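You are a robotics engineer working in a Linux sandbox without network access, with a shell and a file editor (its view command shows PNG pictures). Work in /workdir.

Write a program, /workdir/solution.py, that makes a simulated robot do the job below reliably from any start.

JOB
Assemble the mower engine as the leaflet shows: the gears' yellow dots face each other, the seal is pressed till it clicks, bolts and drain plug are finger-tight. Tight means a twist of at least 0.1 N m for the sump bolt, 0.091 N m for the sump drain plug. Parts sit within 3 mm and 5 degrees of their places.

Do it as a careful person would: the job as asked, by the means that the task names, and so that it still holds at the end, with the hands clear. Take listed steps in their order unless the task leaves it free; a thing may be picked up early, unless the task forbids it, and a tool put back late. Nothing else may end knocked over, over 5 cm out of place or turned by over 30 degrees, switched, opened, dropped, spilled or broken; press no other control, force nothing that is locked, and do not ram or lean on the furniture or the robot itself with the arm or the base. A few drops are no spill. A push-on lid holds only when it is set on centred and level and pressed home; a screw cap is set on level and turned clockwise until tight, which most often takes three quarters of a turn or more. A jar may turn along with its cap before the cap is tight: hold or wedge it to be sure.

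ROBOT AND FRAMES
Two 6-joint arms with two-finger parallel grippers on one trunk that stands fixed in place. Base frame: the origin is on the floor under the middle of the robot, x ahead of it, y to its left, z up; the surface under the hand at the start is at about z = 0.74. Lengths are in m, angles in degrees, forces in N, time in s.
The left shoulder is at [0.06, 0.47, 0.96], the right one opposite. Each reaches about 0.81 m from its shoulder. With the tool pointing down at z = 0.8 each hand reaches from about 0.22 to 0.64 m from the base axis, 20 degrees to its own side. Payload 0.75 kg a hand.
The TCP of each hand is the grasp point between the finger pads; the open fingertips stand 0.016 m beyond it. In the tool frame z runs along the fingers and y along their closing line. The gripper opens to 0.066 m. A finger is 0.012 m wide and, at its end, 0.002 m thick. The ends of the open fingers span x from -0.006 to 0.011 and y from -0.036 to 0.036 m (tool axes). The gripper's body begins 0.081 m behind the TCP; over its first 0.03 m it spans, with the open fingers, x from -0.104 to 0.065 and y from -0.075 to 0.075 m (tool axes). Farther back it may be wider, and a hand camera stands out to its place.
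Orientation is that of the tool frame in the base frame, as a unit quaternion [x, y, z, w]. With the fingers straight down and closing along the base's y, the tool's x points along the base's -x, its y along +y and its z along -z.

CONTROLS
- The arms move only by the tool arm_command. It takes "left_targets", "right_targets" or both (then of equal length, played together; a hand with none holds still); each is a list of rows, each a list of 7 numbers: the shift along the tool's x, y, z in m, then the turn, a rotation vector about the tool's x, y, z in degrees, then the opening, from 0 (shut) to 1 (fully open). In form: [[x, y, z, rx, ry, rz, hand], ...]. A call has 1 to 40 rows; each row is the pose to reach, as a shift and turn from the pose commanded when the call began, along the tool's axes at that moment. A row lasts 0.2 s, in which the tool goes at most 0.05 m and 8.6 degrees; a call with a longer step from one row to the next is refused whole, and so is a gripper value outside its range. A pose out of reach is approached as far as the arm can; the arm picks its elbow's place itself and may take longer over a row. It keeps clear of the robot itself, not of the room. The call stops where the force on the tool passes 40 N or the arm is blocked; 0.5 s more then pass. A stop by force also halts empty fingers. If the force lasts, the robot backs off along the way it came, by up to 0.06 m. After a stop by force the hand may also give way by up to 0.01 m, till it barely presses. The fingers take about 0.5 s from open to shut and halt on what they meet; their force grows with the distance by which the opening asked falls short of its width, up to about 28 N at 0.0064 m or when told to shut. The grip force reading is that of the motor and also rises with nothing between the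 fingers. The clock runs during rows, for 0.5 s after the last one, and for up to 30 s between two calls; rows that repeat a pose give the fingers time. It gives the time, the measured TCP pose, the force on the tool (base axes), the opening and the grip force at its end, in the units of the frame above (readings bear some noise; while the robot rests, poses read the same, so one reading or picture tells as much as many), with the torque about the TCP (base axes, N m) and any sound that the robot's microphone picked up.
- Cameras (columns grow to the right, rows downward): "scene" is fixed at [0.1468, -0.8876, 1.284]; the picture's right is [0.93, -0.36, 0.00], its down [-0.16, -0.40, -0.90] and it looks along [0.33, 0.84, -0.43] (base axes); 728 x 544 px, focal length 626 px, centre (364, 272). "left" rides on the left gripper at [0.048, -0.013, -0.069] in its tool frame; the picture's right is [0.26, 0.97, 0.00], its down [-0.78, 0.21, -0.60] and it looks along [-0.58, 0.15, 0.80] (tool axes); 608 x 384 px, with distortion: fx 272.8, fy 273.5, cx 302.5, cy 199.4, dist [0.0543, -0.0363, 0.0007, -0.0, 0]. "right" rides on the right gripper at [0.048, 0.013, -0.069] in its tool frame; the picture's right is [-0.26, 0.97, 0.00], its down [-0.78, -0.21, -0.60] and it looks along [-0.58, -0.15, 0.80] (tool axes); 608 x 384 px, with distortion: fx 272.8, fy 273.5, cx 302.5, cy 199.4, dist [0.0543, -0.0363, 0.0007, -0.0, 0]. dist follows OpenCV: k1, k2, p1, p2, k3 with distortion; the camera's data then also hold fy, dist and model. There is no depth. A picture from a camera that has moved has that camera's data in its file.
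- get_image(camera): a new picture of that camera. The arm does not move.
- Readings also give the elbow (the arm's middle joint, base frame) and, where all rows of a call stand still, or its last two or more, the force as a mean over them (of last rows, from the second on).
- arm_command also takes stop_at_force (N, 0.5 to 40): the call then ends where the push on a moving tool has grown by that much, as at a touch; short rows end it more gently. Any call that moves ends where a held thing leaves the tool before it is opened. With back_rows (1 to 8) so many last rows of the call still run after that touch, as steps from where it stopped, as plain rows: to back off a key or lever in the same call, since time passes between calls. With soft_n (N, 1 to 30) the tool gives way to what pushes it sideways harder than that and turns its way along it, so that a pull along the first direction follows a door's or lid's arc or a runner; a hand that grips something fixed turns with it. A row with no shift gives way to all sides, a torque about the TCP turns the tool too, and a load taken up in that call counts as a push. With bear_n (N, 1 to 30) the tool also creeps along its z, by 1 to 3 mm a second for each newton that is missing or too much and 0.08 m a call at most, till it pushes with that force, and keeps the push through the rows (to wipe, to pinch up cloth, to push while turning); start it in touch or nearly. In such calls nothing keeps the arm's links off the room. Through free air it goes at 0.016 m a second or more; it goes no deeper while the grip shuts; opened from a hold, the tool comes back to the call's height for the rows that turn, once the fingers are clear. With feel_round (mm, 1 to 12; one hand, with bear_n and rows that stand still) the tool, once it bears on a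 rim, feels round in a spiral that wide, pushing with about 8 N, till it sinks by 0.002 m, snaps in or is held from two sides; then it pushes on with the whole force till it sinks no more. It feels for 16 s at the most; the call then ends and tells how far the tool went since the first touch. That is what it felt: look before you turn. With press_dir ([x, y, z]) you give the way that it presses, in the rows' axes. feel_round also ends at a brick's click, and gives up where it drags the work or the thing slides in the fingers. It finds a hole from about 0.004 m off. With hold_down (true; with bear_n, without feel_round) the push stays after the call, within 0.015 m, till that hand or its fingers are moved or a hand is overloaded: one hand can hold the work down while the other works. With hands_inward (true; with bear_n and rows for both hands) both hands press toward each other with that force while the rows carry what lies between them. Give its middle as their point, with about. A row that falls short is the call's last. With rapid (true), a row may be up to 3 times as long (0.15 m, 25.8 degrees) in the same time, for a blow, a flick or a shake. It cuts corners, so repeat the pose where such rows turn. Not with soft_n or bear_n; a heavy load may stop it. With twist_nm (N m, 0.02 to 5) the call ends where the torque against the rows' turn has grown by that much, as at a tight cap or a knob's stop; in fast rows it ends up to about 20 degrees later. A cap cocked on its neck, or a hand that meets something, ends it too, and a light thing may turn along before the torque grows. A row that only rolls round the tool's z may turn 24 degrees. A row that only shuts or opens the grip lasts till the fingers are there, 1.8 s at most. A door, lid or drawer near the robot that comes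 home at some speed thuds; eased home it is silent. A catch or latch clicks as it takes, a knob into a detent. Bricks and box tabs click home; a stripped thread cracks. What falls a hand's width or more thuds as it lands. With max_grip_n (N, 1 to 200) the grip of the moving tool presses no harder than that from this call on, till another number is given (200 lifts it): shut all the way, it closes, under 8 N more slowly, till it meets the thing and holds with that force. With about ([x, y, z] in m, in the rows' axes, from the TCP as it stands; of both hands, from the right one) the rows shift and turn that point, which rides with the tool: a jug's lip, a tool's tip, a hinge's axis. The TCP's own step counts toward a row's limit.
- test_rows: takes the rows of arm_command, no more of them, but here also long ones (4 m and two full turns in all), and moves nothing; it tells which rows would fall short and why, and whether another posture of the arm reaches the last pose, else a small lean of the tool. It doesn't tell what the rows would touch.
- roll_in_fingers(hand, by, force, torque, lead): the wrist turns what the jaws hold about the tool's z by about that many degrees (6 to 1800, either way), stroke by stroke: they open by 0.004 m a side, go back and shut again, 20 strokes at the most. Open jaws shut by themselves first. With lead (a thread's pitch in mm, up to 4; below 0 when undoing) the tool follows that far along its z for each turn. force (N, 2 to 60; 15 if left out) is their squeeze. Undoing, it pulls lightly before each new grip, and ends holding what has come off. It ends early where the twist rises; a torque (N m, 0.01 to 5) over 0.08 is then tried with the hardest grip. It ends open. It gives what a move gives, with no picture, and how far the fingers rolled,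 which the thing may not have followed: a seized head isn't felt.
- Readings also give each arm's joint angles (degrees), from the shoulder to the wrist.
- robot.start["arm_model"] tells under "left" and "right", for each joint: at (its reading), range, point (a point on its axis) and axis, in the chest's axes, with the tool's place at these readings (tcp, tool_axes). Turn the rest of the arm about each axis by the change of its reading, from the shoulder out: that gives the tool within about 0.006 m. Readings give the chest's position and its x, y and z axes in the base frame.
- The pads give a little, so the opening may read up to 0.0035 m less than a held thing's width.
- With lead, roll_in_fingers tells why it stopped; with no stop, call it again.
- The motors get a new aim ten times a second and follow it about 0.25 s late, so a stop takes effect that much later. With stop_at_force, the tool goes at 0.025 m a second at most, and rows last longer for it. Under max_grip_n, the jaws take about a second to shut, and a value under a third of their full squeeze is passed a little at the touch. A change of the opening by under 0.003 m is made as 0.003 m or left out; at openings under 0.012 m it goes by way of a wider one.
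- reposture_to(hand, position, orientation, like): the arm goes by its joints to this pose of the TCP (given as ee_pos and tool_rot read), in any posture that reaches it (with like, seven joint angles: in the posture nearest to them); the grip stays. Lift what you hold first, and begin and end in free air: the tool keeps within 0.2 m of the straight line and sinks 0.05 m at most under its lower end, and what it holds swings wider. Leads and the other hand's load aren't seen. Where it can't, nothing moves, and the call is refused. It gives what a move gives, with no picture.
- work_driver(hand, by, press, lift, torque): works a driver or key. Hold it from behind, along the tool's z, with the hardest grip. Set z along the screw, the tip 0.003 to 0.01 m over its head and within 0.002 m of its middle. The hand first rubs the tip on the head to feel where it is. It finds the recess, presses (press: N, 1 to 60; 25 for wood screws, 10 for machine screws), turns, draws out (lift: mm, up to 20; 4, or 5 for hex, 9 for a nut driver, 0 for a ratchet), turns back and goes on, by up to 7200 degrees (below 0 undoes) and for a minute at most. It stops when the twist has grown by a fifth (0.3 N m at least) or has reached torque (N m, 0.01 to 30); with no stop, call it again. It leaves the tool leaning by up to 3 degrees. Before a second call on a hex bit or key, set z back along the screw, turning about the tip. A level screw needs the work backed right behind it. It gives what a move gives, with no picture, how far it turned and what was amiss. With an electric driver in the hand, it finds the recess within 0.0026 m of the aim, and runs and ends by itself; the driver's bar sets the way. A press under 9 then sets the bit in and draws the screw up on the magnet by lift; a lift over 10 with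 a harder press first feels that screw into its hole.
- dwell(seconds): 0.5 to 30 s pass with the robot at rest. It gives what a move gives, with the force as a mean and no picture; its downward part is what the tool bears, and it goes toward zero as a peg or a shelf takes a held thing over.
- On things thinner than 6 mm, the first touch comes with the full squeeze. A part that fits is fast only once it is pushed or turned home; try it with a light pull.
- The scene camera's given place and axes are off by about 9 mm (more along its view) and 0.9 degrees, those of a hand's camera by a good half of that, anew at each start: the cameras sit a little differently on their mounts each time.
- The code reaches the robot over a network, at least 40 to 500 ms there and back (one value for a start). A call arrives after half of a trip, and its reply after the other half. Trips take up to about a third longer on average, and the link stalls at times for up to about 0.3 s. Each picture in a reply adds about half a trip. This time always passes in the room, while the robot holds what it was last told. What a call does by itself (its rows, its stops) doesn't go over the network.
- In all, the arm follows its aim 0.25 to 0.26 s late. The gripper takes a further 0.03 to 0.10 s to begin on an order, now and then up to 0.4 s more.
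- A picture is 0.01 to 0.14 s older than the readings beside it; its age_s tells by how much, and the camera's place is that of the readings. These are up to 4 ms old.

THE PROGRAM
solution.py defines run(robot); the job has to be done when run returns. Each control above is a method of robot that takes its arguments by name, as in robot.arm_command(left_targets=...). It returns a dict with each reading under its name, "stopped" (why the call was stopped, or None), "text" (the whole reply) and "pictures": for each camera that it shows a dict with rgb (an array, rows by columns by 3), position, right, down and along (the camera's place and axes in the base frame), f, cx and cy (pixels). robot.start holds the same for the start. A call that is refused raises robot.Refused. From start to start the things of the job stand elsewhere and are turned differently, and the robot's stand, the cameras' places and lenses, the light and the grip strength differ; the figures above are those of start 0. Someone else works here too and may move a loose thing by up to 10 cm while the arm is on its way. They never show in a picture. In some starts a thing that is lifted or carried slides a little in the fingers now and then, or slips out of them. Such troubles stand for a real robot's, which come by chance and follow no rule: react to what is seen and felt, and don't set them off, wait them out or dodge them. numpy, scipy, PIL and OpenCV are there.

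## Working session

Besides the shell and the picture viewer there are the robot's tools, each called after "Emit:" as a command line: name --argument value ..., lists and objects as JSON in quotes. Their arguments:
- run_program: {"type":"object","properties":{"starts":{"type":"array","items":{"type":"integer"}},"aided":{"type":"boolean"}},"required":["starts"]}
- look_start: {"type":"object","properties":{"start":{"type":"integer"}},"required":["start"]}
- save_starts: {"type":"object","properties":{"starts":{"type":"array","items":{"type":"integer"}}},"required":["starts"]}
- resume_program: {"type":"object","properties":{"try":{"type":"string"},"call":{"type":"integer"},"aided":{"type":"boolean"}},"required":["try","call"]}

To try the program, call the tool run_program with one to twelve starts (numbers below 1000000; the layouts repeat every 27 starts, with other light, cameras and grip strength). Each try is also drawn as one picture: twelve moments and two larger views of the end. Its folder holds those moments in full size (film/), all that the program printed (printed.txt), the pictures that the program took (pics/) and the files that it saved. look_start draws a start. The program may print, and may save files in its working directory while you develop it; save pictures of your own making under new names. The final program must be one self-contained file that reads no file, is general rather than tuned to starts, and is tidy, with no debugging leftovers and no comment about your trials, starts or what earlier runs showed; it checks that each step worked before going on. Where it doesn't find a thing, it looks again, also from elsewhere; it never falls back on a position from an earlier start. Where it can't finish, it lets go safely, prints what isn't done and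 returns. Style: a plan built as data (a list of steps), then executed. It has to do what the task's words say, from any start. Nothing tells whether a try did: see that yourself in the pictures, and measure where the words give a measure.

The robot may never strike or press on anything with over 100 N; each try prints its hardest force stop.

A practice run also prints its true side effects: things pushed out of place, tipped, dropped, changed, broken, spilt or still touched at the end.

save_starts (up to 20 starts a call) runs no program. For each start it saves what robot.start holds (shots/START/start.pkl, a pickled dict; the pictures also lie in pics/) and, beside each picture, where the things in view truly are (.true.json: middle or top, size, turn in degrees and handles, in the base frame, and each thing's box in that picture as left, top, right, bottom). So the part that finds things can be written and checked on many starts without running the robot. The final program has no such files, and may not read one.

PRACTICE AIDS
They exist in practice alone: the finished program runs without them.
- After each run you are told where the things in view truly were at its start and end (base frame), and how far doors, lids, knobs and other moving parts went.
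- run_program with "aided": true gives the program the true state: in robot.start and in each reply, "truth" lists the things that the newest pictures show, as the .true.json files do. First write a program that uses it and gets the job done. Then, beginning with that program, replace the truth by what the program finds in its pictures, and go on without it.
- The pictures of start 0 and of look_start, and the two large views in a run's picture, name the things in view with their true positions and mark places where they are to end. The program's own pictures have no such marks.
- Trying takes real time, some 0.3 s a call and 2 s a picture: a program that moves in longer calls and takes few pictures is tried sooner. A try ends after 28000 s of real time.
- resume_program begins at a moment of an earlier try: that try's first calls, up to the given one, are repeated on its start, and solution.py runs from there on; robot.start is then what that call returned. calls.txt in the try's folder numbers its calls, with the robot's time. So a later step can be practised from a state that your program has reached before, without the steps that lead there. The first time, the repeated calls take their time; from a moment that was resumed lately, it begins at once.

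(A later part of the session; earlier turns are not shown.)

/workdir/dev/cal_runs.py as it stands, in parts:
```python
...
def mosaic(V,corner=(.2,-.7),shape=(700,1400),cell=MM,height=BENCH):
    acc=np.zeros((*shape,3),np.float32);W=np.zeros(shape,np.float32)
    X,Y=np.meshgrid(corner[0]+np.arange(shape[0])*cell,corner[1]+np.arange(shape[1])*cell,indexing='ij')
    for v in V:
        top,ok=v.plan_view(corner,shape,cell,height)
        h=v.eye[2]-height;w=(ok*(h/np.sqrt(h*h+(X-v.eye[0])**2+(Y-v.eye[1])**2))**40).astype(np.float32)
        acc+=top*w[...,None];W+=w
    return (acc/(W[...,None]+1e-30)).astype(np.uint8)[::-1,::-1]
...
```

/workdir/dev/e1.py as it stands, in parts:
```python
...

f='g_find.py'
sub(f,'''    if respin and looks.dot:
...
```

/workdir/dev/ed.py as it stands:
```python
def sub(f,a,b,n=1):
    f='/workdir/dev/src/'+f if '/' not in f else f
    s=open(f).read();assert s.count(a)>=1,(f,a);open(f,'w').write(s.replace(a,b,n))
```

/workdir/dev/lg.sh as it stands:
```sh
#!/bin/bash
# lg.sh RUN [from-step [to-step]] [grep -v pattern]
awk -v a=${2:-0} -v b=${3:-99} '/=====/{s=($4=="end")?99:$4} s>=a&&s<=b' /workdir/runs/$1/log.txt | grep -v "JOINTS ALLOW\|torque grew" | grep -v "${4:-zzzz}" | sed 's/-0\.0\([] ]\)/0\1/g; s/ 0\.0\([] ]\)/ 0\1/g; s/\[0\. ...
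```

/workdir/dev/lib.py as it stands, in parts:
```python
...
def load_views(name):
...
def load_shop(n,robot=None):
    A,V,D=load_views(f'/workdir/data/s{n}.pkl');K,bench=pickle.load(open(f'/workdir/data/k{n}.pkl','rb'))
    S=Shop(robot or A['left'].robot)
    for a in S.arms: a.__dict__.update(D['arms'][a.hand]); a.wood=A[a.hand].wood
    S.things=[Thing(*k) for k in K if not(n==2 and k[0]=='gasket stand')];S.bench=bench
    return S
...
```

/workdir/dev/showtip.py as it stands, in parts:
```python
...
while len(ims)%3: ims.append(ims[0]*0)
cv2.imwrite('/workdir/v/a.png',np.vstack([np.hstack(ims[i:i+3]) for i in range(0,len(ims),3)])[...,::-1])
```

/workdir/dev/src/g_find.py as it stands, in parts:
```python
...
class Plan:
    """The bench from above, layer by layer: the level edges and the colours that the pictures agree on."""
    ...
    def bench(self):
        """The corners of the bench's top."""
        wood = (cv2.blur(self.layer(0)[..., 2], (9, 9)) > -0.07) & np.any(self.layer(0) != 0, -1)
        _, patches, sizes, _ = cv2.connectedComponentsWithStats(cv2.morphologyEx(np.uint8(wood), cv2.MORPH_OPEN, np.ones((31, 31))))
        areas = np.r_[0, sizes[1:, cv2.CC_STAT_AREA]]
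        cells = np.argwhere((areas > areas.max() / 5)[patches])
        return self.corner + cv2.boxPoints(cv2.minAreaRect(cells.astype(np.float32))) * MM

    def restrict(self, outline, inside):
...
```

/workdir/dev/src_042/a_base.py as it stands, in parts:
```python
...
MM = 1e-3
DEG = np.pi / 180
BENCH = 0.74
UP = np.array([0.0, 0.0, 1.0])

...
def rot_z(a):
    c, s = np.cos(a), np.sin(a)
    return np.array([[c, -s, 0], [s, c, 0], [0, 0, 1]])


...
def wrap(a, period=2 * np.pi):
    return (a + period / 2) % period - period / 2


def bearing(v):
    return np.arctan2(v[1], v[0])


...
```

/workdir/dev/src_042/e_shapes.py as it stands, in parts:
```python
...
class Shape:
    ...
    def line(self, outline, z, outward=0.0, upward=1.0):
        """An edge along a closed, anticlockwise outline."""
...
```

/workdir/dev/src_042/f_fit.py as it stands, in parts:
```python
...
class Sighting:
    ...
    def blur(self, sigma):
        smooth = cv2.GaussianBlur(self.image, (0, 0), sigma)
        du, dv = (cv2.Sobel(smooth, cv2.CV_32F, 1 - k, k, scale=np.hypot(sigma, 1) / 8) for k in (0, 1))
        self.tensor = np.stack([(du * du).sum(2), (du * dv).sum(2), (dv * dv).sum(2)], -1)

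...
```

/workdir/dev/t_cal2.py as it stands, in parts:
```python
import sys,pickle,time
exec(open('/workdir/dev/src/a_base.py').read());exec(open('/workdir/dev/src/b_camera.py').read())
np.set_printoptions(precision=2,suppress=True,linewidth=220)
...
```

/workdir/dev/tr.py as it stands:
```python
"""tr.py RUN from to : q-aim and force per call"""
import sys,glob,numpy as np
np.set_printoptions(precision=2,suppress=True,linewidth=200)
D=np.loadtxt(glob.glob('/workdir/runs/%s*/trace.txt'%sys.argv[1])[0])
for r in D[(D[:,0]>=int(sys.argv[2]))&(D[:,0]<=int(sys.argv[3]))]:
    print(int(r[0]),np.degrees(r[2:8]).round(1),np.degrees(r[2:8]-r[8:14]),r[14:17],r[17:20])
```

Emit:
run_program --starts '[37,40,42,43,44,45,47,48,49,50,51,52]' --aided true

```text
start 37: the program ran to its end; ended at 138 s after 75 calls; force stops 0; side effects: none; picture: runs/054_start37/film.png
truly, at the start (base frame, m): timing gear middle [0.308, -0.041, 0.747], turned -95.0 degrees; camshaft middle [0.709, -0.293, 0.778], turned -25.0 degrees; governor gear middle [0.327, -0.219, 0.749], turned 57.0 degrees; governor sleeve middle [0.621, -0.147, 0.749], turned -141.0 degrees; thrust washer middle [0.432, -0.187, 0.741], turned -28.0 degrees; ball bearing middle [0.575, -0.033, 0.746], turned 162.0 degrees; dowel pin middle [0.588, -0.159, 0.75], turned -167.0 degrees; dowel pin middle [0.42, -0.279, 0.75], turned 51.0 degrees; sump gasket middle [0.373, 0.307, 0.755], turned -82.0 degrees; sump cover middle [0.613, 0.315, 0.76], turned 9.0 degrees; drive pulley middle [0.368, -0.375, 0.751], turned -44.0 degrees; oil seal middle [0.603, -0.214, 0.744], turned -107.0 degrees; sump drain plug middle [0.3, 0.06, 0.75], turned -75.0 degrees; sump bolt middle [0.639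, -0.046, 0.746], turned 67.0 degrees; sump bolt middle [0.462, -0.053, 0.747], turned 175.0 degrees; sump bolt middle [0.608, -0.314, 0.747], turned 55.0 degrees
truly, at the end (base frame, m): timing gear middle [0.308, -0.041, 0.747], turned -95.0 degrees; camshaft middle [0.709, -0.293, 0.778], turned -25.0 degrees; governor gear middle [0.327, -0.219, 0.749], turned 57.0 degrees; governor sleeve middle [0.621, -0.147, 0.749], turned -141.0 degrees; thrust washer middle [0.432, -0.187, 0.741], turned -28.0 degrees; ball bearing middle [0.575, -0.033, 0.746], turned 162.0 degrees; dowel pin middle [0.588, -0.159, 0.75], turned -167.0 degrees; dowel pin middle [0.42, -0.279, 0.75], turned 51.0 degrees; sump gasket middle [0.373, 0.307, 0.755], turned -82.0 degrees; sump cover middle [0.613, 0.315, 0.76], turned 9.0 degrees; drive pulley middle [0.368, -0.375, 0.751], turned -44.0 degrees; oil seal middle [0.603, -0.214, 0.744], turned -107.0 degrees; sump drain plug middle [0.3, 0.06, 0.75], turned -75.0 degrees; sump bolt middle [0.639, -0.046, 0.746], turned 67.0 degrees; sump bolt middle [0.462, -0.053, 0.747], turned 175.0 degrees; sump bolt middle [0.608, -0.314, 0.747], turned 55.0 degrees
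agreed 41 res 0.12

start 40: the program ran to its end; ended at 155 s after 76 calls; force stops 0; side effects: none; picture: runs/054_start40/film.png
truly, at the start (base frame, m): timing gear middle [0.356, -0.068, 0.747], turned -91.0 degrees; camshaft middle [0.636, -0.264, 0.778], turned 152.0 degrees; governor gear middle [0.46, -0.356, 0.749], turned 14.0 degrees; governor sleeve middle [0.325, -0.381, 0.749], turned 155.0 degrees; thrust washer middle [0.378, -0.148, 0.741], turned -40.0 degrees; ball bearing middle [0.589, 0.002, 0.746], turned 58.0 degrees; dowel pin middle [0.305, 0.178, 0.75], turned -106.0 degrees; dowel pin middle [0.306, -0.012, 0.75], turned 57.0 degrees; sump gasket middle [0.393, 0.336, 0.755], turned -74.0 degrees; sump cover middle [0.645, 0.458, 0.76], turned 118.0 degrees; drive pulley middle [0.348, -0.319, 0.751], turned 129.0 degrees; oil seal middle [0.308, -0.239, 0.744], turned -111.0 degrees; sump drain plug middle [0.31, -0.124, 0.75], turned -112.0 degrees; sump bolt middle [0.446, -0.021, 0.746], turned -175.0 degrees; sump bolt middle [0.323, 0.081, 0.746], turned -143.0 degrees; sump bolt middle [0.465, -0.182, 0.747], turned -123.0 degrees
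truly, at the end (base frame, m): timing gear middle [0.356, -0.068, 0.747], turned -91.0 degrees; camshaft middle [0.636, -0.264, 0.778], turned 152.0 degrees; governor gear middle [0.46, -0.356, 0.749], turned 14.0 degrees; governor sleeve middle [0.325, -0.381, 0.749], turned 155.0 degrees; thrust washer middle [0.378, -0.148, 0.741], turned -40.0 degrees; ball bearing middle [0.589, 0.002, 0.746], turned 58.0 degrees; dowel pin middle [0.305, 0.178, 0.75], turned -106.0 degrees; dowel pin middle [0.306, -0.012, 0.75], turned 57.0 degrees; sump gasket middle [0.393, 0.336, 0.755], turned -74.0 degrees; sump cover middle [0.645, 0.458, 0.76], turned 118.0 degrees; drive pulley middle [0.348, -0.319, 0.751], turned 129.0 degrees; oil seal middle [0.308, -0.239, 0.744], turned -111.0 degrees; sump drain plug middle [0.31, -0.124, 0.75], turned -112.0 degrees; sump bolt middle [0.446, -0.021, 0.746], turned -175.0 degrees; sump bolt middle [0.323, 0.081, 0.746], turned -143.0 degrees; sump bolt middle [0.465, -0.182, 0.747], turned -123.0 degrees
agreed 43 res 0.14

start 42: the program ran to its end; ended at 140 s after 76 calls; force stops 0; side effects: none; picture: runs/054_start42/film.png
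truly, at the start (base frame, m): timing gear middle [0.314, 0.118, 0.747], turned -176.0 degrees; camshaft middle [0.575, -0.094, 0.778], turned -120.0 degrees; governor gear middle [0.313, -0.214, 0.749], turned 164.0 degrees; governor sleeve middle [0.394, -0.058, 0.749], turned -141.0 degrees; thrust washer middle [0.67, -0.311, 0.741], turned -1.0 degrees; ball bearing middle [0.365, -0.142, 0.746], turned 162.0 degrees; dowel pin middle [0.502, -0.316, 0.75], turned 87.0 degrees; dowel pin middle [0.439, -0.076, 0.75], turned -130.0 degrees; sump gasket middle [0.398, 0.389, 0.755], turned -97.0 degrees; sump cover middle [0.652, 0.433, 0.76], turned 40.0 degrees; drive pulley middle [0.354, -0.306, 0.751], turned 75.0 degrees; oil seal middle [0.577, 0.075, 0.744], turned -122.0 degrees; sump drain plug middle [0.502, -0.366, 0.75], turned -92.0 degrees; sump bolt middle [0.639, 0.082, 0.746], turned -49.0 degrees; sump bolt middle [0.614, 0.0, 0.747], turned -14.0 degrees; sump bolt middle [0.677, -0.214, 0.747], turned -138.0 degrees
truly, at the end (base frame, m): timing gear middle [0.314, 0.118, 0.747], turned -176.0 degrees; camshaft middle [0.575, -0.094, 0.778], turned -120.0 degrees; governor gear middle [0.313, -0.214, 0.749], turned 164.0 degrees; governor sleeve middle [0.394, -0.058, 0.749], turned -141.0 degrees; thrust washer middle [0.67, -0.311, 0.741], turned -1.0 degrees; ball bearing middle [0.365, -0.142, 0.746], turned 162.0 degrees; dowel pin middle [0.502, -0.316, 0.75], turned 87.0 degrees; dowel pin middle [0.439, -0.076, 0.75], turned -130.0 degrees; sump gasket middle [0.398, 0.389, 0.755], turned -97.0 degrees; sump cover middle [0.652, 0.433, 0.76], turned 40.0 degrees; drive pulley middle [0.354, -0.306, 0.751], turned 75.0 degrees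; oil seal middle [0.577, 0.075, 0.744], turned -122.0 degrees; sump drain plug middle [0.502, -0.366, 0.75], turned -92.0 degrees; sump bolt middle [0.639, 0.082, 0.746], turned -49.0 degrees; sump bolt middle [0.614, 0.0, 0.747], turned -14.0 degrees; sump bolt middle [0.677, -0.214, 0.747], turned -138.0 degrees
agreed 43 res 0.10

start 43: the program ran to its end; ended at 144 s after 75 calls; force stops 0; side effects: none; picture: runs/054_start43/film.png
truly, at the start (base frame, m): timing gear middle [0.362, -0.029, 0.747], turned -113.0 degrees; camshaft middle [0.477, -0.22, 0.783], turned -40.0 degrees; governor gear middle [0.548, 0.049, 0.749], turned -18.0 degrees; governor sleeve middle [0.304, 0.008, 0.749], turned -176.0 degrees; thrust washer middle [0.278, -0.04, 0.741], turned 5.0 degrees; ball bearing middle [0.272, -0.111, 0.746], turned -4.0 degrees; dowel pin middle [0.399, -0.159, 0.75], turned -112.0 degrees; dowel pin middle [0.347, -0.281, 0.75], turned -114.0 degrees; sump gasket middle [0.357, 0.464, 0.755], turned -104.0 degrees; sump cover middle [0.579, 0.443, 0.76], turned 17.0 degrees; drive pulley middle [0.316, -0.212, 0.751], turned -150.0 degrees; oil seal middle [0.476, 0.038, 0.744], turned -161.0 degrees; sump drain plug middle [0.289, 0.136, 0.75], turned -58.0 degrees; sump bolt middle [0.361, -0.1, 0.746], turned -148.0 degrees; sump bolt middle [0.462, 0.305, 0.747], turned -17.0 degrees; sump bolt middle [0.422, -0.012, 0.747], turned -116.0 degrees
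truly, at the end (base frame, m): timing gear middle [0.362, -0.029, 0.747], turned -113.0 degrees; camshaft middle [0.477, -0.22, 0.783], turned -40.0 degrees; governor gear middle [0.548, 0.049, 0.749], turned -18.0 degrees; governor sleeve middle [0.304, 0.008, 0.749], turned -176.0 degrees; thrust washer middle [0.278, -0.04, 0.741], turned 5.0 degrees; ball bearing middle [0.272, -0.111, 0.746], turned -4.0 degrees; dowel pin middle [0.399, -0.159, 0.75], turned -112.0 degrees; dowel pin middle [0.347, -0.281, 0.75], turned -114.0 degrees; sump gasket middle [0.357, 0.464, 0.755], turned -104.0 degrees; sump cover middle [0.579, 0.443, 0.76], turned 17.0 degrees; drive pulley middle [0.316, -0.212, 0.751], turned -150.0 degrees; oil seal middle [0.476, 0.038, 0.744], turned -161.0 degrees; sump drain plug middle [0.289, 0.136, 0.75], turned -58.0 degrees; sump bolt middle [0.361, -0.1, 0.746], turned -148.0 degrees; sump bolt middle [0.462, 0.305, 0.747], turned -17.0 degrees; sump bolt middle [0.422, -0.012, 0.747], turned -116.0 degrees
agreed 49 res 0.12

start 44: the program ran to its end; ended at 146 s after 76 calls; force stops 0; side effects: none; picture: runs/054_start44/film.png
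truly, at the start (base frame, m): timing gear middle [0.419, -0.081, 0.747], turned 10.0 degrees; camshaft middle [0.564, -0.369, 0.778], turned 19.0 degrees; governor gear middle [0.444, -0.229, 0.749], turned -7.0 degrees; governor sleeve middle [0.391, -0.324, 0.749], turned 133.0 degrees; thrust washer middle [0.314, -0.139, 0.741], turned -79.0 degrees; ball bearing middle [0.347, -0.214, 0.746], turned 52.0 degrees; dowel pin middle [0.417, -0.284, 0.75], turned 127.0 degrees; dowel pin middle [0.306, -0.317, 0.75], turned -116.0 degrees; sump gasket middle [0.456, 0.326, 0.755], turned -80.0 degrees; sump cover middle [0.744, 0.378, 0.76], turned 151.0 degrees; drive pulley middle [0.431, -0.149, 0.751], turned 80.0 degrees; oil seal middle [0.593, -0.003, 0.744], turned 109.0 degrees; sump drain plug middle [0.62, -0.253, 0.75], turned 166.0 degrees; sump bolt middle [0.434, 0.194, 0.747], turned 136.0 degrees; sump bolt middle [0.335, -0.067, 0.746], turned -102.0 degrees; sump bolt middle [0.383, -0.384, 0.747], turned 0.0 degrees
truly, at the end (base frame, m): timing gear middle [0.419, -0.081, 0.747], turned 10.0 degrees; camshaft middle [0.564, -0.369, 0.778], turned 19.0 degrees; governor gear middle [0.444, -0.229, 0.749], turned -7.0 degrees; governor sleeve middle [0.391, -0.324, 0.749], turned 133.0 degrees; thrust washer middle [0.314, -0.139, 0.741], turned -79.0 degrees; ball bearing middle [0.347, -0.214, 0.746], turned 52.0 degrees; dowel pin middle [0.417, -0.284, 0.75], turned 127.0 degrees; dowel pin middle [0.306, -0.317, 0.75], turned -116.0 degrees; sump gasket middle [0.456, 0.326, 0.755], turned -80.0 degrees; sump cover middle [0.744, 0.378, 0.76], turned 151.0 degrees; drive pulley middle [0.431, -0.149, 0.751], turned 80.0 degrees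; oil seal middle [0.593, -0.003, 0.744], turned 109.0 degrees; sump drain plug middle [0.62, -0.253, 0.75], turned 166.0 degrees; sump bolt middle [0.434, 0.194, 0.747], turned 136.0 degrees; sump bolt middle [0.335, -0.067, 0.746], turned -102.0 degrees; sump bolt middle [0.383, -0.384, 0.747], turned 0.0 degrees
agreed 66 res 0.11

start 45: the program ran to its end; ended at 142 s after 76 calls; force stops 0; side effects: none; picture: runs/054_start45/film.png
truly, at the start (base frame, m): timing gear middle [0.438, -0.105, 0.747], turned -134.0 degrees; camshaft middle [0.582, -0.364, 0.778], turned 162.0 degrees; governor gear middle [0.309, -0.058, 0.749], turned 162.0 degrees; governor sleeve middle [0.414, -0.241, 0.749], turned -97.0 degrees; thrust washer middle [0.323, -0.233, 0.741], turned 135.0 degrees; ball bearing middle [0.307, 0.057, 0.746], turned 84.0 degrees; dowel pin middle [0.619, -0.181, 0.75], turned 16.0 degrees; dowel pin middle [0.602, -0.111, 0.75], turned -156.0 degrees; sump gasket middle [0.418, 0.305, 0.755], turned -98.0 degrees; sump cover middle [0.637, 0.349, 0.76], turned 151.0 degrees; drive pulley middle [0.337, -0.32, 0.751], turned 58.0 degrees; oil seal middle [0.359, -0.148, 0.744], turned 18.0 degrees; sump drain plug middle [0.424, -0.181, 0.75], turned -86.0 degrees; sump bolt middle [0.729, -0.269, 0.746], turned -133.0 degrees; sump bolt middle [0.303, -0.401, 0.746], turned 168.0 degrees; sump bolt middle [0.371, -0.394, 0.747], turned 134.0 degrees
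truly, at the end (base frame, m): timing gear middle [0.438, -0.105, 0.747], turned -134.0 degrees; camshaft middle [0.582, -0.364, 0.778], turned 162.0 degrees; governor gear middle [0.309, -0.058, 0.749], turned 162.0 degrees; governor sleeve middle [0.414, -0.241, 0.749], turned -97.0 degrees; thrust washer middle [0.323, -0.233, 0.741], turned 135.0 degrees; ball bearing middle [0.307, 0.057, 0.746], turned 84.0 degrees; dowel pin middle [0.619, -0.181, 0.75], turned 16.0 degrees; dowel pin middle [0.602, -0.111, 0.75], turned -156.0 degrees; sump gasket middle [0.418, 0.305, 0.755], turned -98.0 degrees; drive pulley middle [0.337, -0.32, 0.751], turned 58.0 degrees; oil seal middle [0.359, -0.148, 0.744], turned 18.0 degrees; sump drain plug middle [0.424, -0.181, 0.75], turned -86.0 degrees; sump bolt middle [0.729, -0.269, 0.746], turned -133.0 degrees; sump bolt middle [0.303, -0.401, 0.746], turned 168.0 degrees; sump bolt middle [0.371, -0.394, 0.747], turned 134.0 degrees; sump bolt middle [0.29, -0.141, 0.747], turned 115.0 degrees
agreed 55 res 0.12

start 47: the program ran to its end; ended at 143 s after 75 calls; force stops 0; side effects: none; picture: runs/054_start47/film.png
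truly, at the start (base frame, m): timing gear middle [0.278, 0.084, 0.747], turned 60.0 degrees; camshaft middle [0.535, -0.142, 0.778], turned -161.0 degrees; governor gear middle [0.38, -0.005, 0.749], turned 179.0 degrees; governor sleeve middle [0.257, -0.024, 0.749], turned -42.0 degrees; thrust washer middle [0.451, -0.262, 0.741], turned -79.0 degrees; ball bearing middle [0.323, -0.231, 0.746], turned -90.0 degrees; dowel pin middle [0.45, 0.081, 0.75], turned -59.0 degrees; sump gasket middle [0.334, 0.506, 0.755], turned -76.0 degrees; sump cover middle [0.559, 0.491, 0.76], turned -58.0 degrees; drive pulley middle [0.29, -0.11, 0.751], turned 64.0 degrees; oil seal middle [0.575, 0.031, 0.744], turned -25.0 degrees; sump drain plug middle [0.555, 0.145, 0.75], turned 62.0 degrees; sump bolt middle [0.286, 0.173, 0.746], turned 128.0 degrees; sump bolt middle [0.368, 0.056, 0.746], turned -156.0 degrees; sump bolt middle [0.387, -0.247, 0.747], turned 134.0 degrees; sump bolt middle [0.536, 0.096, 0.747], turned 12.0 degrees
truly, at the end (base frame, m): timing gear middle [0.278, 0.084, 0.747], turned 60.0 degrees; camshaft middle [0.535, -0.142, 0.778], turned -161.0 degrees; governor gear middle [0.38, -0.005, 0.749], turned 179.0 degrees; governor sleeve middle [0.257, -0.024, 0.749], turned -42.0 degrees; thrust washer middle [0.451, -0.262, 0.741], turned -79.0 degrees; ball bearing middle [0.323, -0.231, 0.746], turned -90.0 degrees; dowel pin middle [0.45, 0.081, 0.75], turned -59.0 degrees; sump gasket middle [0.334, 0.506, 0.755], turned -76.0 degrees; sump cover middle [0.559, 0.491, 0.76], turned -58.0 degrees; drive pulley middle [0.29, -0.11, 0.751], turned 64.0 degrees; oil seal middle [0.575, 0.031, 0.744], turned -25.0 degrees; sump drain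 plug middle [0.555, 0.145, 0.75], turned 62.0 degrees; sump bolt middle [0.286, 0.173, 0.746], turned 128.0 degrees; sump bolt middle [0.368, 0.056, 0.746], turned -156.0 degrees; sump bolt middle [0.387, -0.247, 0.747], turned 134.0 degrees; sump bolt middle [0.536, 0.096, 0.747], turned 12.0 degrees
agreed 39 res 0.10

start 48: the program ran to its end; ended at 172 s after 76 calls; force stops 0; side effects: none; picture: runs/054_start48/film.png
truly, at the start (base frame, m): timing gear middle [0.326, 0.133, 0.747], turned -81.0 degrees; camshaft middle [0.608, -0.072, 0.778], turned -93.0 degrees; governor gear middle [0.355, -0.25, 0.749], turned 85.0 degrees; governor sleeve middle [0.457, -0.137, 0.749], turned -143.0 degrees; thrust washer middle [0.429, -0.199, 0.753], turned -149.0 degrees; ball bearing middle [0.423, -0.182, 0.746], turned -91.0 degrees; dowel pin middle [0.31, 0.055, 0.75], turned -141.0 degrees; dowel pin middle [0.299, -0.205, 0.75], turned -10.0 degrees; sump gasket middle [0.403, 0.326, 0.755], turned -119.0 degrees; sump cover middle [0.713, 0.369, 0.76], turned -49.0 degrees; drive pulley middle [0.368, -0.344, 0.751], turned 118.0 degrees; oil seal middle [0.354, -0.153, 0.744], turned 87.0 degrees; sump drain plug middle [0.664, -0.335, 0.75], turned 164.0 degrees; sump bolt middle [0.578, 0.016, 0.747], turned -134.0 degrees; sump bolt middle [0.491, -0.07, 0.746], turned -85.0 degrees; sump bolt middle [0.601, -0.169, 0.747], turned -123.0 degrees
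truly, at the end (base frame, m): timing gear middle [0.326, 0.133, 0.747], turned -81.0 degrees; camshaft middle [0.608, -0.072, 0.778], turned -93.0 degrees; governor gear middle [0.355, -0.25, 0.749], turned 85.0 degrees; governor sleeve middle [0.457, -0.137, 0.749], turned -143.0 degrees; thrust washer middle [0.429, -0.199, 0.753], turned -149.0 degrees; ball bearing middle [0.423, -0.182, 0.746], turned -91.0 degrees; dowel pin middle [0.31, 0.055, 0.75], turned -141.0 degrees; dowel pin middle [0.299, -0.205, 0.75], turned -10.0 degrees; sump gasket middle [0.403, 0.326, 0.755], turned -119.0 degrees; sump cover middle [0.713, 0.369, 0.76], turned -49.0 degrees; drive pulley middle [0.368, -0.344, 0.751], turned 118.0 degrees; oil seal middle [0.354, -0.153, 0.744], turned 87.0 degrees; sump drain plug middle [0.664, -0.335, 0.75], turned 164.0 degrees; sump bolt middle [0.578, 0.016, 0.747], turned -134.0 degrees; sump bolt middle [0.491, -0.07, 0.746], turned -85.0 degrees; sump bolt middle [0.601, -0.169, 0.747], turned -123.0 degrees
agreed 66 res 0.14

start 49: the program ran to its end; ended at 143 s after 76 calls; force stops 0; side effects: none; picture: runs/054_start49/film.png
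truly, at the start (base frame, m): timing gear middle [0.317, -0.01, 0.747], turned 172.0 degrees; camshaft middle [0.595, -0.469, 0.778], turned 147.0 degrees; governor gear middle [0.383, -0.251, 0.749], turned -88.0 degrees; governor sleeve middle [0.294, -0.246, 0.749], turned -71.0 degrees; thrust washer middle [0.374, -0.323, 0.741], turned -71.0 degrees; ball bearing middle [0.424, -0.179, 0.746], turned -16.0 degrees; dowel pin middle [0.589, -0.323, 0.75], turned -128.0 degrees; dowel pin middle [0.466, -0.283, 0.75], turned 173.0 degrees; sump gasket middle [0.392, 0.18, 0.755], turned -97.0 degrees; sump cover middle [0.606, 0.261, 0.76], turned -75.0 degrees; drive pulley middle [0.349, -0.459, 0.751], turned 120.0 degrees; oil seal middle [0.333, -0.179, 0.744], turned 132.0 degrees; sump drain plug middle [0.588, -0.158, 0.75], turned -81.0 degrees; sump bolt middle [0.627, 0.021, 0.747], turned -67.0 degrees; sump bolt middle [0.49, -0.177, 0.746], turned 114.0 degrees; sump bolt middle [0.623, -0.247, 0.747], turned 27.0 degrees
truly, at the end (base frame, m): timing gear middle [0.317, -0.01, 0.747], turned 172.0 degrees; camshaft middle [0.595, -0.469, 0.778], turned 147.0 degrees; governor gear middle [0.383, -0.251, 0.749], turned -88.0 degrees; governor sleeve middle [0.294, -0.246, 0.749], turned -71.0 degrees; thrust washer middle [0.374, -0.323, 0.741], turned -71.0 degrees; ball bearing middle [0.424, -0.179, 0.746], turned -16.0 degrees; dowel pin middle [0.589, -0.323, 0.75], turned -128.0 degrees; dowel pin middle [0.466, -0.283, 0.75], turned 173.0 degrees; sump gasket middle [0.392, 0.18, 0.755], turned -97.0 degrees; sump cover middle [0.606, 0.261, 0.76], turned -75.0 degrees; drive pulley middle [0.349, -0.459, 0.751], turned 120.0 degrees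; oil seal middle [0.333, -0.179, 0.744], turned 132.0 degrees; sump drain plug middle [0.588, -0.158, 0.75], turned -81.0 degrees; sump bolt middle [0.627, 0.021, 0.747], turned -67.0 degrees; sump bolt middle [0.49, -0.177, 0.746], turned 114.0 degrees; sump bolt middle [0.623, -0.247, 0.747], turned 27.0 degrees
agreed 60 res 0.13

start 50: the program ran to its end; ended at 149 s after 76 calls; force stops 0; side effects: none; picture: runs/054_start50/film.png
truly, at the start (base frame, m): timing gear middle [0.272, -0.09, 0.747], turned -15.0 degrees; camshaft middle [0.477, -0.47, 0.783], turned -40.0 degrees; governor gear middle [0.292, -0.501, 0.749], turned 76.0 degrees; governor sleeve middle [0.571, -0.349, 0.749], turned -157.0 degrees; thrust washer middle [0.279, -0.436, 0.741], turned -63.0 degrees; ball bearing middle [0.379, -0.546, 0.746], turned 10.0 degrees; dowel pin middle [0.573, -0.206, 0.75], turned 107.0 degrees; dowel pin middle [0.563, -0.295, 0.75], turned -83.0 degrees; sump gasket middle [0.408, 0.134, 0.755], turned -88.0 degrees; sump cover middle [0.61, 0.227, 0.76], turned -175.0 degrees; drive pulley middle [0.365, -0.363, 0.751], turned 29.0 degrees; oil seal middle [0.562, -0.246, 0.744], turned -90.0 degrees; sump drain plug middle [0.361, -0.213, 0.75], turned 142.0 degrees; sump bolt middle [0.507, -0.13, 0.746], turned 40.0 degrees; sump bolt middle [0.662, -0.42, 0.747], turned 144.0 degrees; sump bolt middle [0.275, -0.326, 0.747], turned -32.0 degrees
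truly, at the end (base frame, m): timing gear middle [0.272, -0.09, 0.747], turned -15.0 degrees; camshaft middle [0.477, -0.47, 0.783], turned -40.0 degrees; governor gear middle [0.292, -0.501, 0.749], turned 76.0 degrees; governor sleeve middle [0.571, -0.349, 0.749], turned -157.0 degrees; thrust washer middle [0.279, -0.436, 0.741], turned -63.0 degrees; ball bearing middle [0.379, -0.546, 0.746], turned 10.0 degrees; dowel pin middle [0.573, -0.206, 0.75], turned 107.0 degrees; dowel pin middle [0.563, -0.295, 0.75], turned -83.0 degrees; sump gasket middle [0.408, 0.134, 0.755], turned -88.0 degrees; sump cover middle [0.61, 0.227, 0.76], turned -175.0 degrees; drive pulley middle [0.365, -0.363, 0.751], turned 29.0 degrees; oil seal middle [0.562, -0.246, 0.744], turned -90.0 degrees; sump drain plug middle [0.361, -0.213, 0.75], turned 142.0 degrees; sump bolt middle [0.507, -0.13, 0.746], turned 40.0 degrees; sump bolt middle [0.662, -0.42, 0.747], turned 144.0 degrees; sump bolt middle [0.275, -0.326, 0.747], turned -32.0 degrees
agreed 60 res 0.10

start 51: the program ran to its end; ended at 137 s after 75 calls; force stops 0; side effects: none; picture: runs/054_start51/film.png
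truly, at the start (base frame, m): timing gear middle [0.624, 0.161, 0.747], turned 30.0 degrees; camshaft middle [0.527, -0.12, 0.783], turned -40.0 degrees; governor gear middle [0.324, -0.039, 0.749], turned 173.0 degrees; governor sleeve middle [0.324, 0.222, 0.749], turned -37.0 degrees; thrust washer middle [0.399, 0.062, 0.753], turned -132.0 degrees; ball bearing middle [0.403, 0.057, 0.746], turned -90.0 degrees; dowel pin middle [0.566, 0.161, 0.75], turned 132.0 degrees; dowel pin middle [0.461, 0.047, 0.75], turned -120.0 degrees; sump gasket middle [0.393, 0.54, 0.755], turned -92.0 degrees; sump cover middle [0.574, 0.437, 0.76], turned -88.0 degrees; drive pulley middle [0.615, 0.043, 0.751], turned -3.0 degrees; oil seal middle [0.316, 0.369, 0.744], turned -109.0 degrees; sump drain plug middle [0.611, -0.046, 0.75], turned 88.0 degrees; sump bolt middle [0.31, -0.129, 0.746], turned 180.0 degrees; sump bolt middle [0.381, -0.079, 0.746], turned -166.0 degrees; sump bolt middle [0.626, -0.148, 0.747], turned 30.0 degrees
truly, at the end (base frame, m): timing gear middle [0.624, 0.161, 0.747], turned 30.0 degrees; camshaft middle [0.527, -0.12, 0.783], turned -40.0 degrees; governor gear middle [0.324, -0.039, 0.749], turned 173.0 degrees; governor sleeve middle [0.324, 0.222, 0.749], turned -37.0 degrees; thrust washer middle [0.399, 0.062, 0.753], turned -132.0 degrees; ball bearing middle [0.403, 0.057, 0.746], turned -90.0 degrees; dowel pin middle [0.566, 0.161, 0.75], turned 132.0 degrees; dowel pin middle [0.461, 0.047, 0.75], turned -120.0 degrees; sump gasket middle [0.393, 0.54, 0.755], turned -92.0 degrees; sump cover middle [0.574, 0.437, 0.76], turned -88.0 degrees; drive pulley middle [0.615, 0.043, 0.751], turned -3.0 degrees; oil seal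 middle [0.316, 0.369, 0.744], turned -109.0 degrees; sump drain plug middle [0.611, -0.046, 0.75], turned 88.0 degrees; sump bolt middle [0.31, -0.129, 0.746], turned 180.0 degrees; sump bolt middle [0.381, -0.079, 0.746], turned -166.0 degrees; sump bolt middle [0.626, -0.148, 0.747], turned 30.0 degrees
agreed 45 res 0.09

start 52: the program ran to its end; ended at 164 s after 76 calls; force stops 0; side effects: none; picture: runs/054_start52/film.png
truly, at the start (base frame, m): timing gear middle [0.325, -0.293, 0.747], turned -128.0 degrees; camshaft middle [0.623, -0.592, 0.778], turned -3.0 degrees; governor gear middle [0.371, -0.577, 0.749], turned -101.0 degrees; governor sleeve middle [0.3, -0.145, 0.749], turned 148.0 degrees; thrust washer middle [0.397, -0.336, 0.741], turned -47.0 degrees; ball bearing middle [0.308, -0.052, 0.746], turned 20.0 degrees; dowel pin middle [0.297, -0.381, 0.75], turned -100.0 degrees; dowel pin middle [0.591, -0.355, 0.75], turned 145.0 degrees; sump gasket middle [0.436, 0.102, 0.755], turned -68.0 degrees; sump cover middle [0.684, 0.167, 0.76], turned 147.0 degrees; drive pulley middle [0.34, -0.482, 0.751], turned 123.0 degrees; oil seal middle [0.519, -0.6, 0.744], turned 164.0 degrees; sump drain plug middle [0.557, -0.225, 0.75], turned -18.0 degrees; sump bolt middle [0.655, -0.499, 0.746], turned -18.0 degrees; sump bolt middle [0.404, -0.401, 0.746], turned 145.0 degrees; sump bolt middle [0.481, -0.281, 0.747], turned -14.0 degrees
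truly, at the end (base frame, m): timing gear middle [0.325, -0.293, 0.747], turned -128.0 degrees; camshaft middle [0.623, -0.592, 0.778], turned -3.0 degrees; governor gear middle [0.371, -0.577, 0.749], turned -101.0 degrees; governor sleeve middle [0.3, -0.145, 0.749], turned 148.0 degrees; thrust washer middle [0.397, -0.336, 0.741], turned -47.0 degrees; ball bearing middle [0.308, -0.052, 0.746], turned 20.0 degrees; dowel pin middle [0.297, -0.381, 0.75], turned -100.0 degrees; dowel pin middle [0.591, -0.355, 0.75], turned 145.0 degrees; sump gasket middle [0.436, 0.102, 0.755], turned -68.0 degrees; sump cover middle [0.684, 0.167, 0.76], turned 147.0 degrees; drive pulley middle [0.34, -0.482, 0.751], turned 123.0 degrees; oil seal middle [0.519, -0.6, 0.744], turned 164.0 degrees; sump drain plug middle [0.557, -0.225, 0.75], turned -18.0 degrees; sump bolt middle [0.655, -0.499, 0.746], turned -18.0 degrees; sump bolt middle [0.404, -0.401, 0.746], turned 145.0 degrees; sump bolt middle [0.481, -0.281, 0.747], turned -14.0 degrees
agreed 57 res 0.15
```

```bash
cd /workdir/dev; python - <<'E'
from ed import sub
sub('g_find.py','''        """The corners of the bench's top."""
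        wood = (cv2.blur(self.layer(0)[..., 2], (9, 9)) > -0.07) & np.any(self.layer(0) != 0, -1)
        _, patches, sizes, _ = cv2.connectedComponentsWithStats(cv2.morphologyEx(np.uint8(wood), cv2.MORPH_OPEN, np.ones((31, 31))))
        areas = np.r_[0, sizes[1:, cv2.CC_STAT_AREA]]
        cells = np.argwhere((areas > areas.max() / 5)[patches])
        return self.corner + cv2.boxPoints(cv2.minAreaRect(cells.astype(np.float32))) * MM
''','''        """The corners of the bench's top, by its colour and its edges."""
        layer, options = self.layer(0, 2), []
        wood = np.clip(layer[..., 2] * 8 + 1, -1, 1) * np.any(layer != 0, -1)
        for turn in np.arange(-2, 2.1, 0.4) * DEG:
            corners = np.array([(1, 1), (1, -1), (-1, -1), (-1, 1)]) * BENCH_SIZE / 2 @ rot_z(turn)[:2, :2].T
            inside, sides = np.zeros((2, 321, 521), np.float32)
            cells = np.round(corners[:, ::-1] / (2 * MM)).astype(np.int32) + [260, 160]
            cv2.fillConvexPoly(inside, cells, 1)
            for k in range(4):
                cv2.line(sides, cells[k - 1], cells[k], (-1) ** k)
            score = sum(cv2.filter2D(image, -1, kernel / np.abs(kernel).sum(), borderType=cv2.BORDER_CONSTANT)
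                        for image, kernel in ((wood, inside), (layer[..., 0], sides)))
            options.append((score.max(), corners + self.corner + np.array(np.unravel_index(score.argmax(), score.shape)) * 2 * MM))
        return max(options, key=lambda option: option[0])[1]
''')
sub('a_base.py',"BENCH = 0.74\n","BENCH, BENCH_SIZE = 0.74, np.array([0.6, 1.0])\n")
E
cat > t_bench.py <<'E'
from lib import *
from cal_runs import mosaic
ims=[]
for n in map(int,sys.argv[1:]):
    A,V,D=load_views(f'/workdir/data/s{n}.pkl');P=Plan(V,(.2,-.7),(.72,1.4));b=P.bench();e=b[1]-b[0]
    print(n,b.mean(0).round(3),'%.1f'%(wrap(bearing(e)-np.pi/2,np.pi)/DEG),end=' | ')
    im=np.ascontiguousarray(mosaic(V,(.16,-.76),(200,380),4*MM));px=lambda p:(int(379-(p[1]+.76)/4e-3),int(199-(p[0]-.16)/4e-3))
    cv2.polylines(im,[np.array([px(p) for p in b])],True,(0,255,255));cv2.putText(im,str(n),(3,14),0,.5,(255,255,0));ims.append(im)
while len(ims)%4: ims.append(ims[0]*0)
cv2.imwrite('/workdir/v/a.png',np.vstack([np.hstack(ims[i:i+4]) for i in range(0,len(ims),4)])[...,::-1])
E
OMP_NUM_THREADS=1 python t_bench.py 14 28 29 30 31 32 33 34 35 37 40 42 43 44 45 47 48 49 50 51 52 0 2 11
```

```text
14 [0.56 0.17] 0.8 | 28 [0.53 0.11] 0.0 | 29 [ 0.62 -0.09] 0.4 | 30 [0.56 0.01] 0.0 | 31 [ 0.51 -0.1 ] 0.0 | 32 [ 0.56 -0.05] 0.0 | 33 [0.52 0.05] 0.0 | 34 [0.56 0.05] 0.0 | 35 [0.57 0.15] -1.2 | 37 [0.57 0.05] 0.0 | 40 [0.57 0.11] -0.4 | 42 [0.57 0.11] 0.0 | 43 [0.52 0.16] 0.0 | 44 [0.57 0.06] 0.4 | 45 [0.57 0.05] 0.0 | 47 [0.52 0.2 ] -0.4 | 48 [0.57 0.05] 0.4 | 49 [ 0.56 -0.04] 0.4 | 50 [ 0.51 -0.09] 0.0 | 51 [0.56 0.26] 0.0 | 52 [ 0.56 -0.14] 0.0 | 0 [0.57 0.04] -0.4 | 2 [ 0.62 -0.09] 0.0 | 11 [0.57 0.14] -0.8 | 
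```

View /workdir/v/a.png

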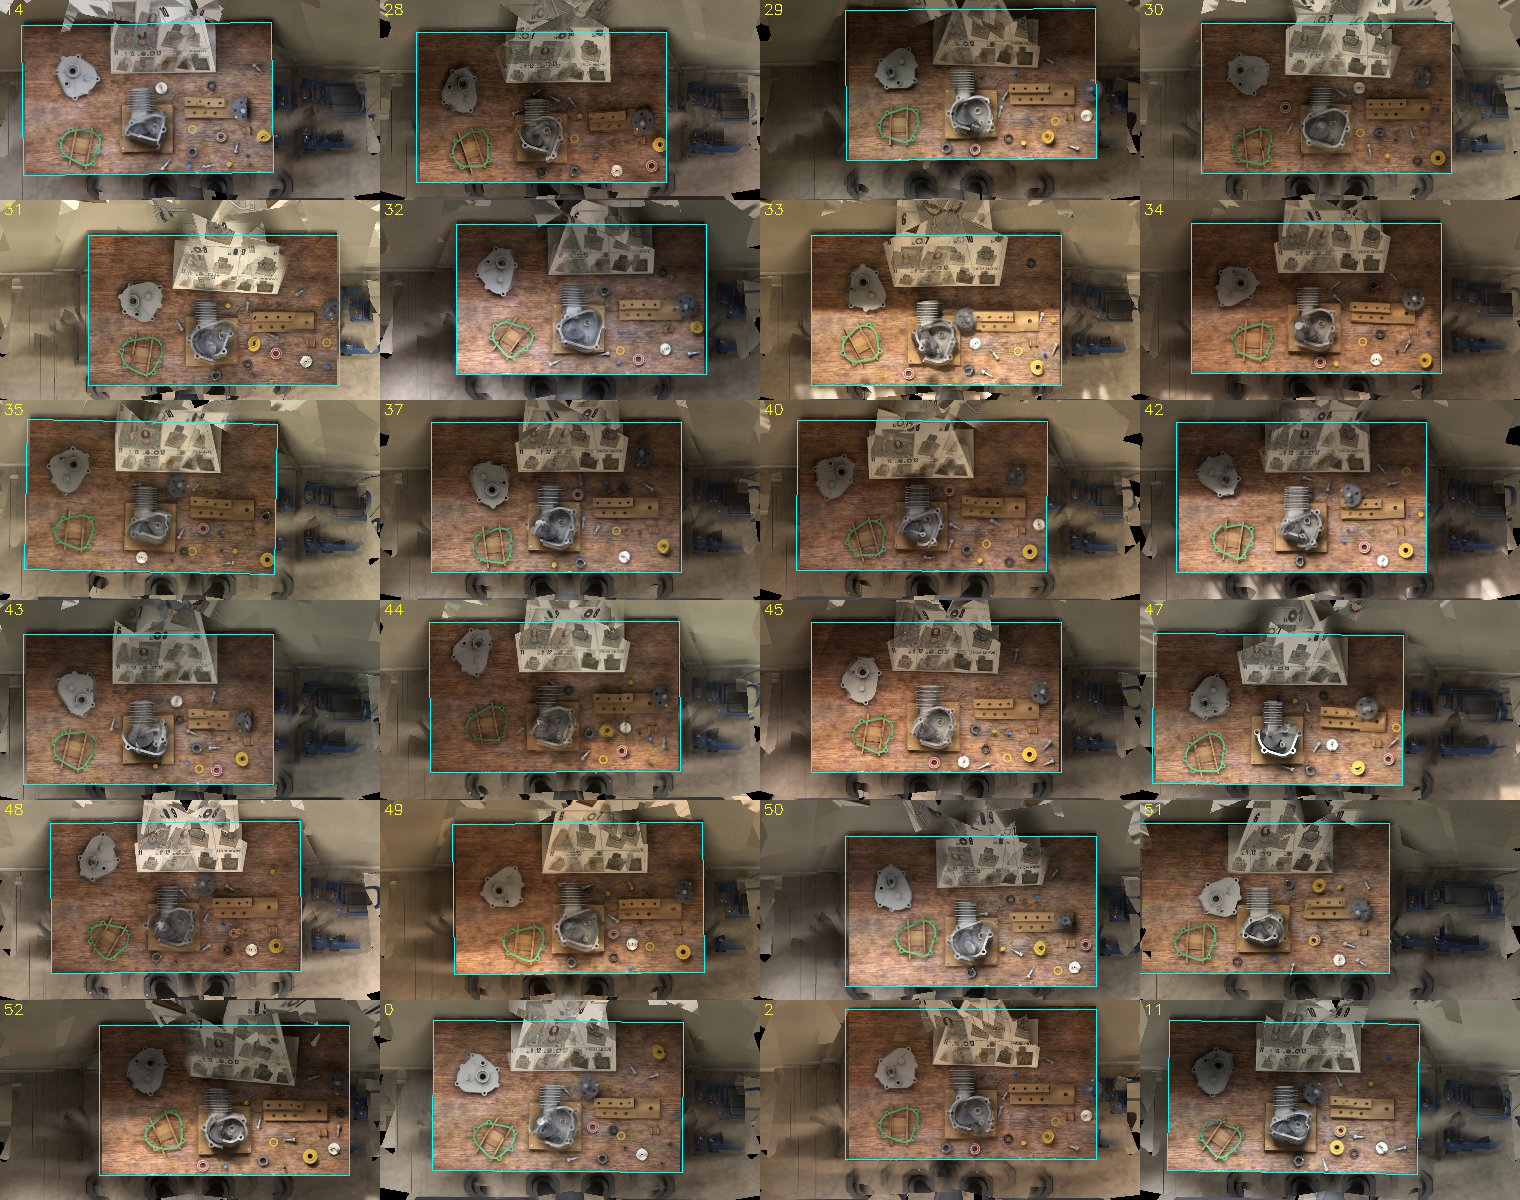

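```bash
cd /workdir/dev; export OMP_NUM_THREADS=1; (python t_find.py 33 28 29 30 31 32 34 35 37 40 > /tmp/f1.txt 2>&1 &) ; (python t_find.py 42 43 44 45 47 48 49 50 51 52 > /tmp/f2.txt 2>&1 &); W=130 ./lg.sh 053_start28 7 7 | head -50
```

```text
409 ===== 7 dowel real 996 cpu 111
409 pick dowel right 3.02 H(12,0,0) 30.00
413 recognise dowel [-1.8 -0.8 0.1 0 0.0 0] 0.81 #58
422 at grip [-0.1 0.4 -0.4 -0.2 -0.3 -0.1]
423 recognise dowel [-0.8 0.3 -0.2 0 0.0 0] 0.91 #59
424 shut 8.50 31.10 [0.7 0 0.2 0 -0.2 0.1]
426 measure dowel [0.1 0.4 0 0.1 -4.1 0.1] 0.85 8.50 #60
428 measure dowel [0.3 -0.1 -0.8 0.1 2.3 0] 1.08 8.50 #61
432 over mouth [-0.5 -0.5 -3.5 -0.6 -0.2 -0.3]
433 dipped 1.68 [-0.9 -0.7 0 -0.7 -0.3 -0.3] [-0.7 -2.0 8.0]
434 bear 8.00 [4.6 -7.4 0.5 -1.5 -0.7 0.5] [1.9 1.4 13.7]
435 bear 8.00 [4.7 -7.1 0.1 -1.4 -0.8 0] [0.3 -2.4 18.4]
436 bear 11.00 [4.5 -7.2 -0.2 -1.4 -0.9 0.3] [-3.3 -5.7 18.3]
437 slid? 0.18 1.04 [-8.5 -0.3 -0.8 0.3 -4.9 0.2]
437 measure dowel [-8.5 -0.3 -0.8 0.3 -4.9 0.2] 1.04 8.80 #62
439 measure dowel [0.9 0 -0.2 0 2.6 0] 0.99 8.80 #63
447 over mouth [-0.7 -0.7 -4.1 -0.5 0 -1.0]
448 dipped 2.25 [-2.1 -0.6 0 -0.5 -0.2 -0.9] [-8.8 -10.4 10.4]
449 bear 8.00 [3.4 -4.1 1.6 -1.0 -0.3 0.3] [5.4 3.6 12.5]
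450 bear 8.00 [3.6 -4.5 0.9 -1.1 -0.5 0.2] [-0.2 -1.8 14.2]
451 bear 8.00 [3.6 -4.6 0.7 -1.1 -0.5 0.2] [-1.1 -2.0 12.7]
452 bear 12.00 [3.8 -5.8 -2.8 -1.7 -1.3 0.7] [1.1 -0.2 15.9]
453 slid? 0.26 0.53 [-4.7 -0.6 9.1 0.5 16.5 1.0]
453 measure dowel [-4.7 -0.6 9.1 0.5 16.5 1.0] 0.53 8.80 #64
457 seated -5.14 [0 -0.8 0 1.0 -0.2 0.5] [-2.5 -2.0 2.6]
461 gauge dowel [0.4 -0.3 -0.6 0 0.0 94.5] -0.57 0.45 #65
461 stand left 1.00 0.00
465 gauge dowel [0.4 -0.4 6.4 0 0.0 94.5] 6.37 0.51 #66
465 stand left 2.97 0.00
467 gauge dowel [0.1 0.3 -3.2 0 0.0 94.5] -3.24 0.56 #67
467 TROUBLE the dowel does not show in its place
539 stock bolt [0.6 0.1 0.7] 0.88
539 found
539 pick dowel left inf H(12,0,0) 141.73
539 TROUBLE no hand can bring the dowel to its place
611 stock bolt [0.5 0 0.7] 0.87
611 stock bolt [0.6 0.1 0.7] 0.90
611 found
611 pick dowel left inf H(12,0,0) 139.43
611 TROUBLE no hand can bring the dowel to its place
683 stock bolt [0.6 0.1 0.7] 0.85
683 found
683 pick dowel left inf H(12,0,0) 138.21
683 TROUBLE no hand can bring the dowel to its place
755 stock bolt [0.5 0 0.7] 0.88
755 stock bolt [0.6 0.1 0.7] 0.89
755 found
755 pick dowel left inf H(12,0,0) 138.58
755 TROUBLE no hand can bring the dowel to its place
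755 FAIL Traceback (most recent call last):
```

```bash
cd /workdir/dev; cat show.py | head -30; OMP_NUM_THREADS=1 python show.py 053_start28 60 65 -w 30; python tr.py 053_start28 430 437
```

```text
"""show.py RUN n n n ... [-w half_mm] [-raw] -> v/a.png"""
from lib import *
a=sys.argv[1:];raw='-raw' in a;full='-full' in a;half=None
if '-w' in a: i=a.index('-w');half=float(a[i+1])*MM;del a[i:i+2]
a=[x for x in a if x[0]!='-'];ims=[]
for x in a[1:]:
    run,n=x.split(':') if ':' in x else (a[0],x)
    v,th,tag=load_note(run+'*' if '_' not in run else run,int(n))
    if full or not th: im=(255*(v.rgb/255)**.7).astype(np.uint8)
    else: im=overlay(v,[] if raw else th[:1],th[0].middle,half or min(th[0].radius*1.5+6*MM,.09),330)
    im=np.ascontiguousarray(im);cv2.putText(im,'%s %s'%(n,tag),(3,12),0,.45,(255,255,0));ims.append(im)
mont(ims,'/workdir/v/a.png',2 if full else 4)
430 [ 47.3  53.4  49.6  28.7  71.3 -81.1] [ 0.11  1.34  0.   -0.88  0.06  0.5 ] [ 0.8  1.8 -1.2] [ 0.02 -0.14 -0.03]
431 [ 47.3  53.5  49.4  29.2  71.7 -80.2] [ 0.06  1.44  0.26 -0.56  0.48 -0.15] [-2.7 -3.2 -1.4] [-0.01 -0.09  0.  ]
432 [ 47.3  53.4  49.5  29.3  71.6 -81.6] [ 0.09  1.29  0.45 -0.48  0.23  0.3 ] [-0.9  1.2 -0.2] [-0.06 -0.02 -0.01]
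433 [ 47.2  53.7  49.4  29.5  71.5 -81.7] [ 0.06 -0.35  0.34 -0.09  0.06 -0.08] [-0.7 -2.   8. ] [-0.07 -0.01  0.01]
434 [ 47.1  53.8  49.6  27.1  72.  -81.2] [-0.4  -0.13 -0.47  0.51  0.36 -0.3 ] [ 1.9  1.4 13.7] [-0.06  0.07  0.09]
435 [ 47.1  53.5  50.2  27.1  71.3 -81. ] [-0.35 -0.81 -0.17  0.32  0.29  0.28] [ 0.3 -2.4 18.4] [-0.16  0.11  0.09]
436 [ 47.1  53.6  50.2  27.1  71.4 -81.2] [-0.34 -1.31 -0.4   1.07  0.31  0.1 ] [-3.3 -5.7 18.3] [ 0.05  0.01 -0.08]
```

View /workdir/v/a.png

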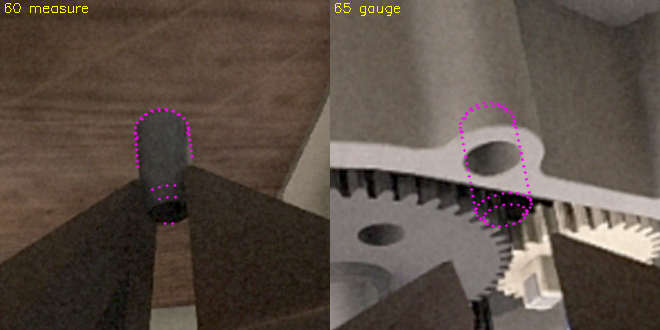

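```bash
cd /workdir/dev; OMP_NUM_THREADS=1 python show.py 053_start28 61 62 63 64 -w 26
```

```text
(no output)
```

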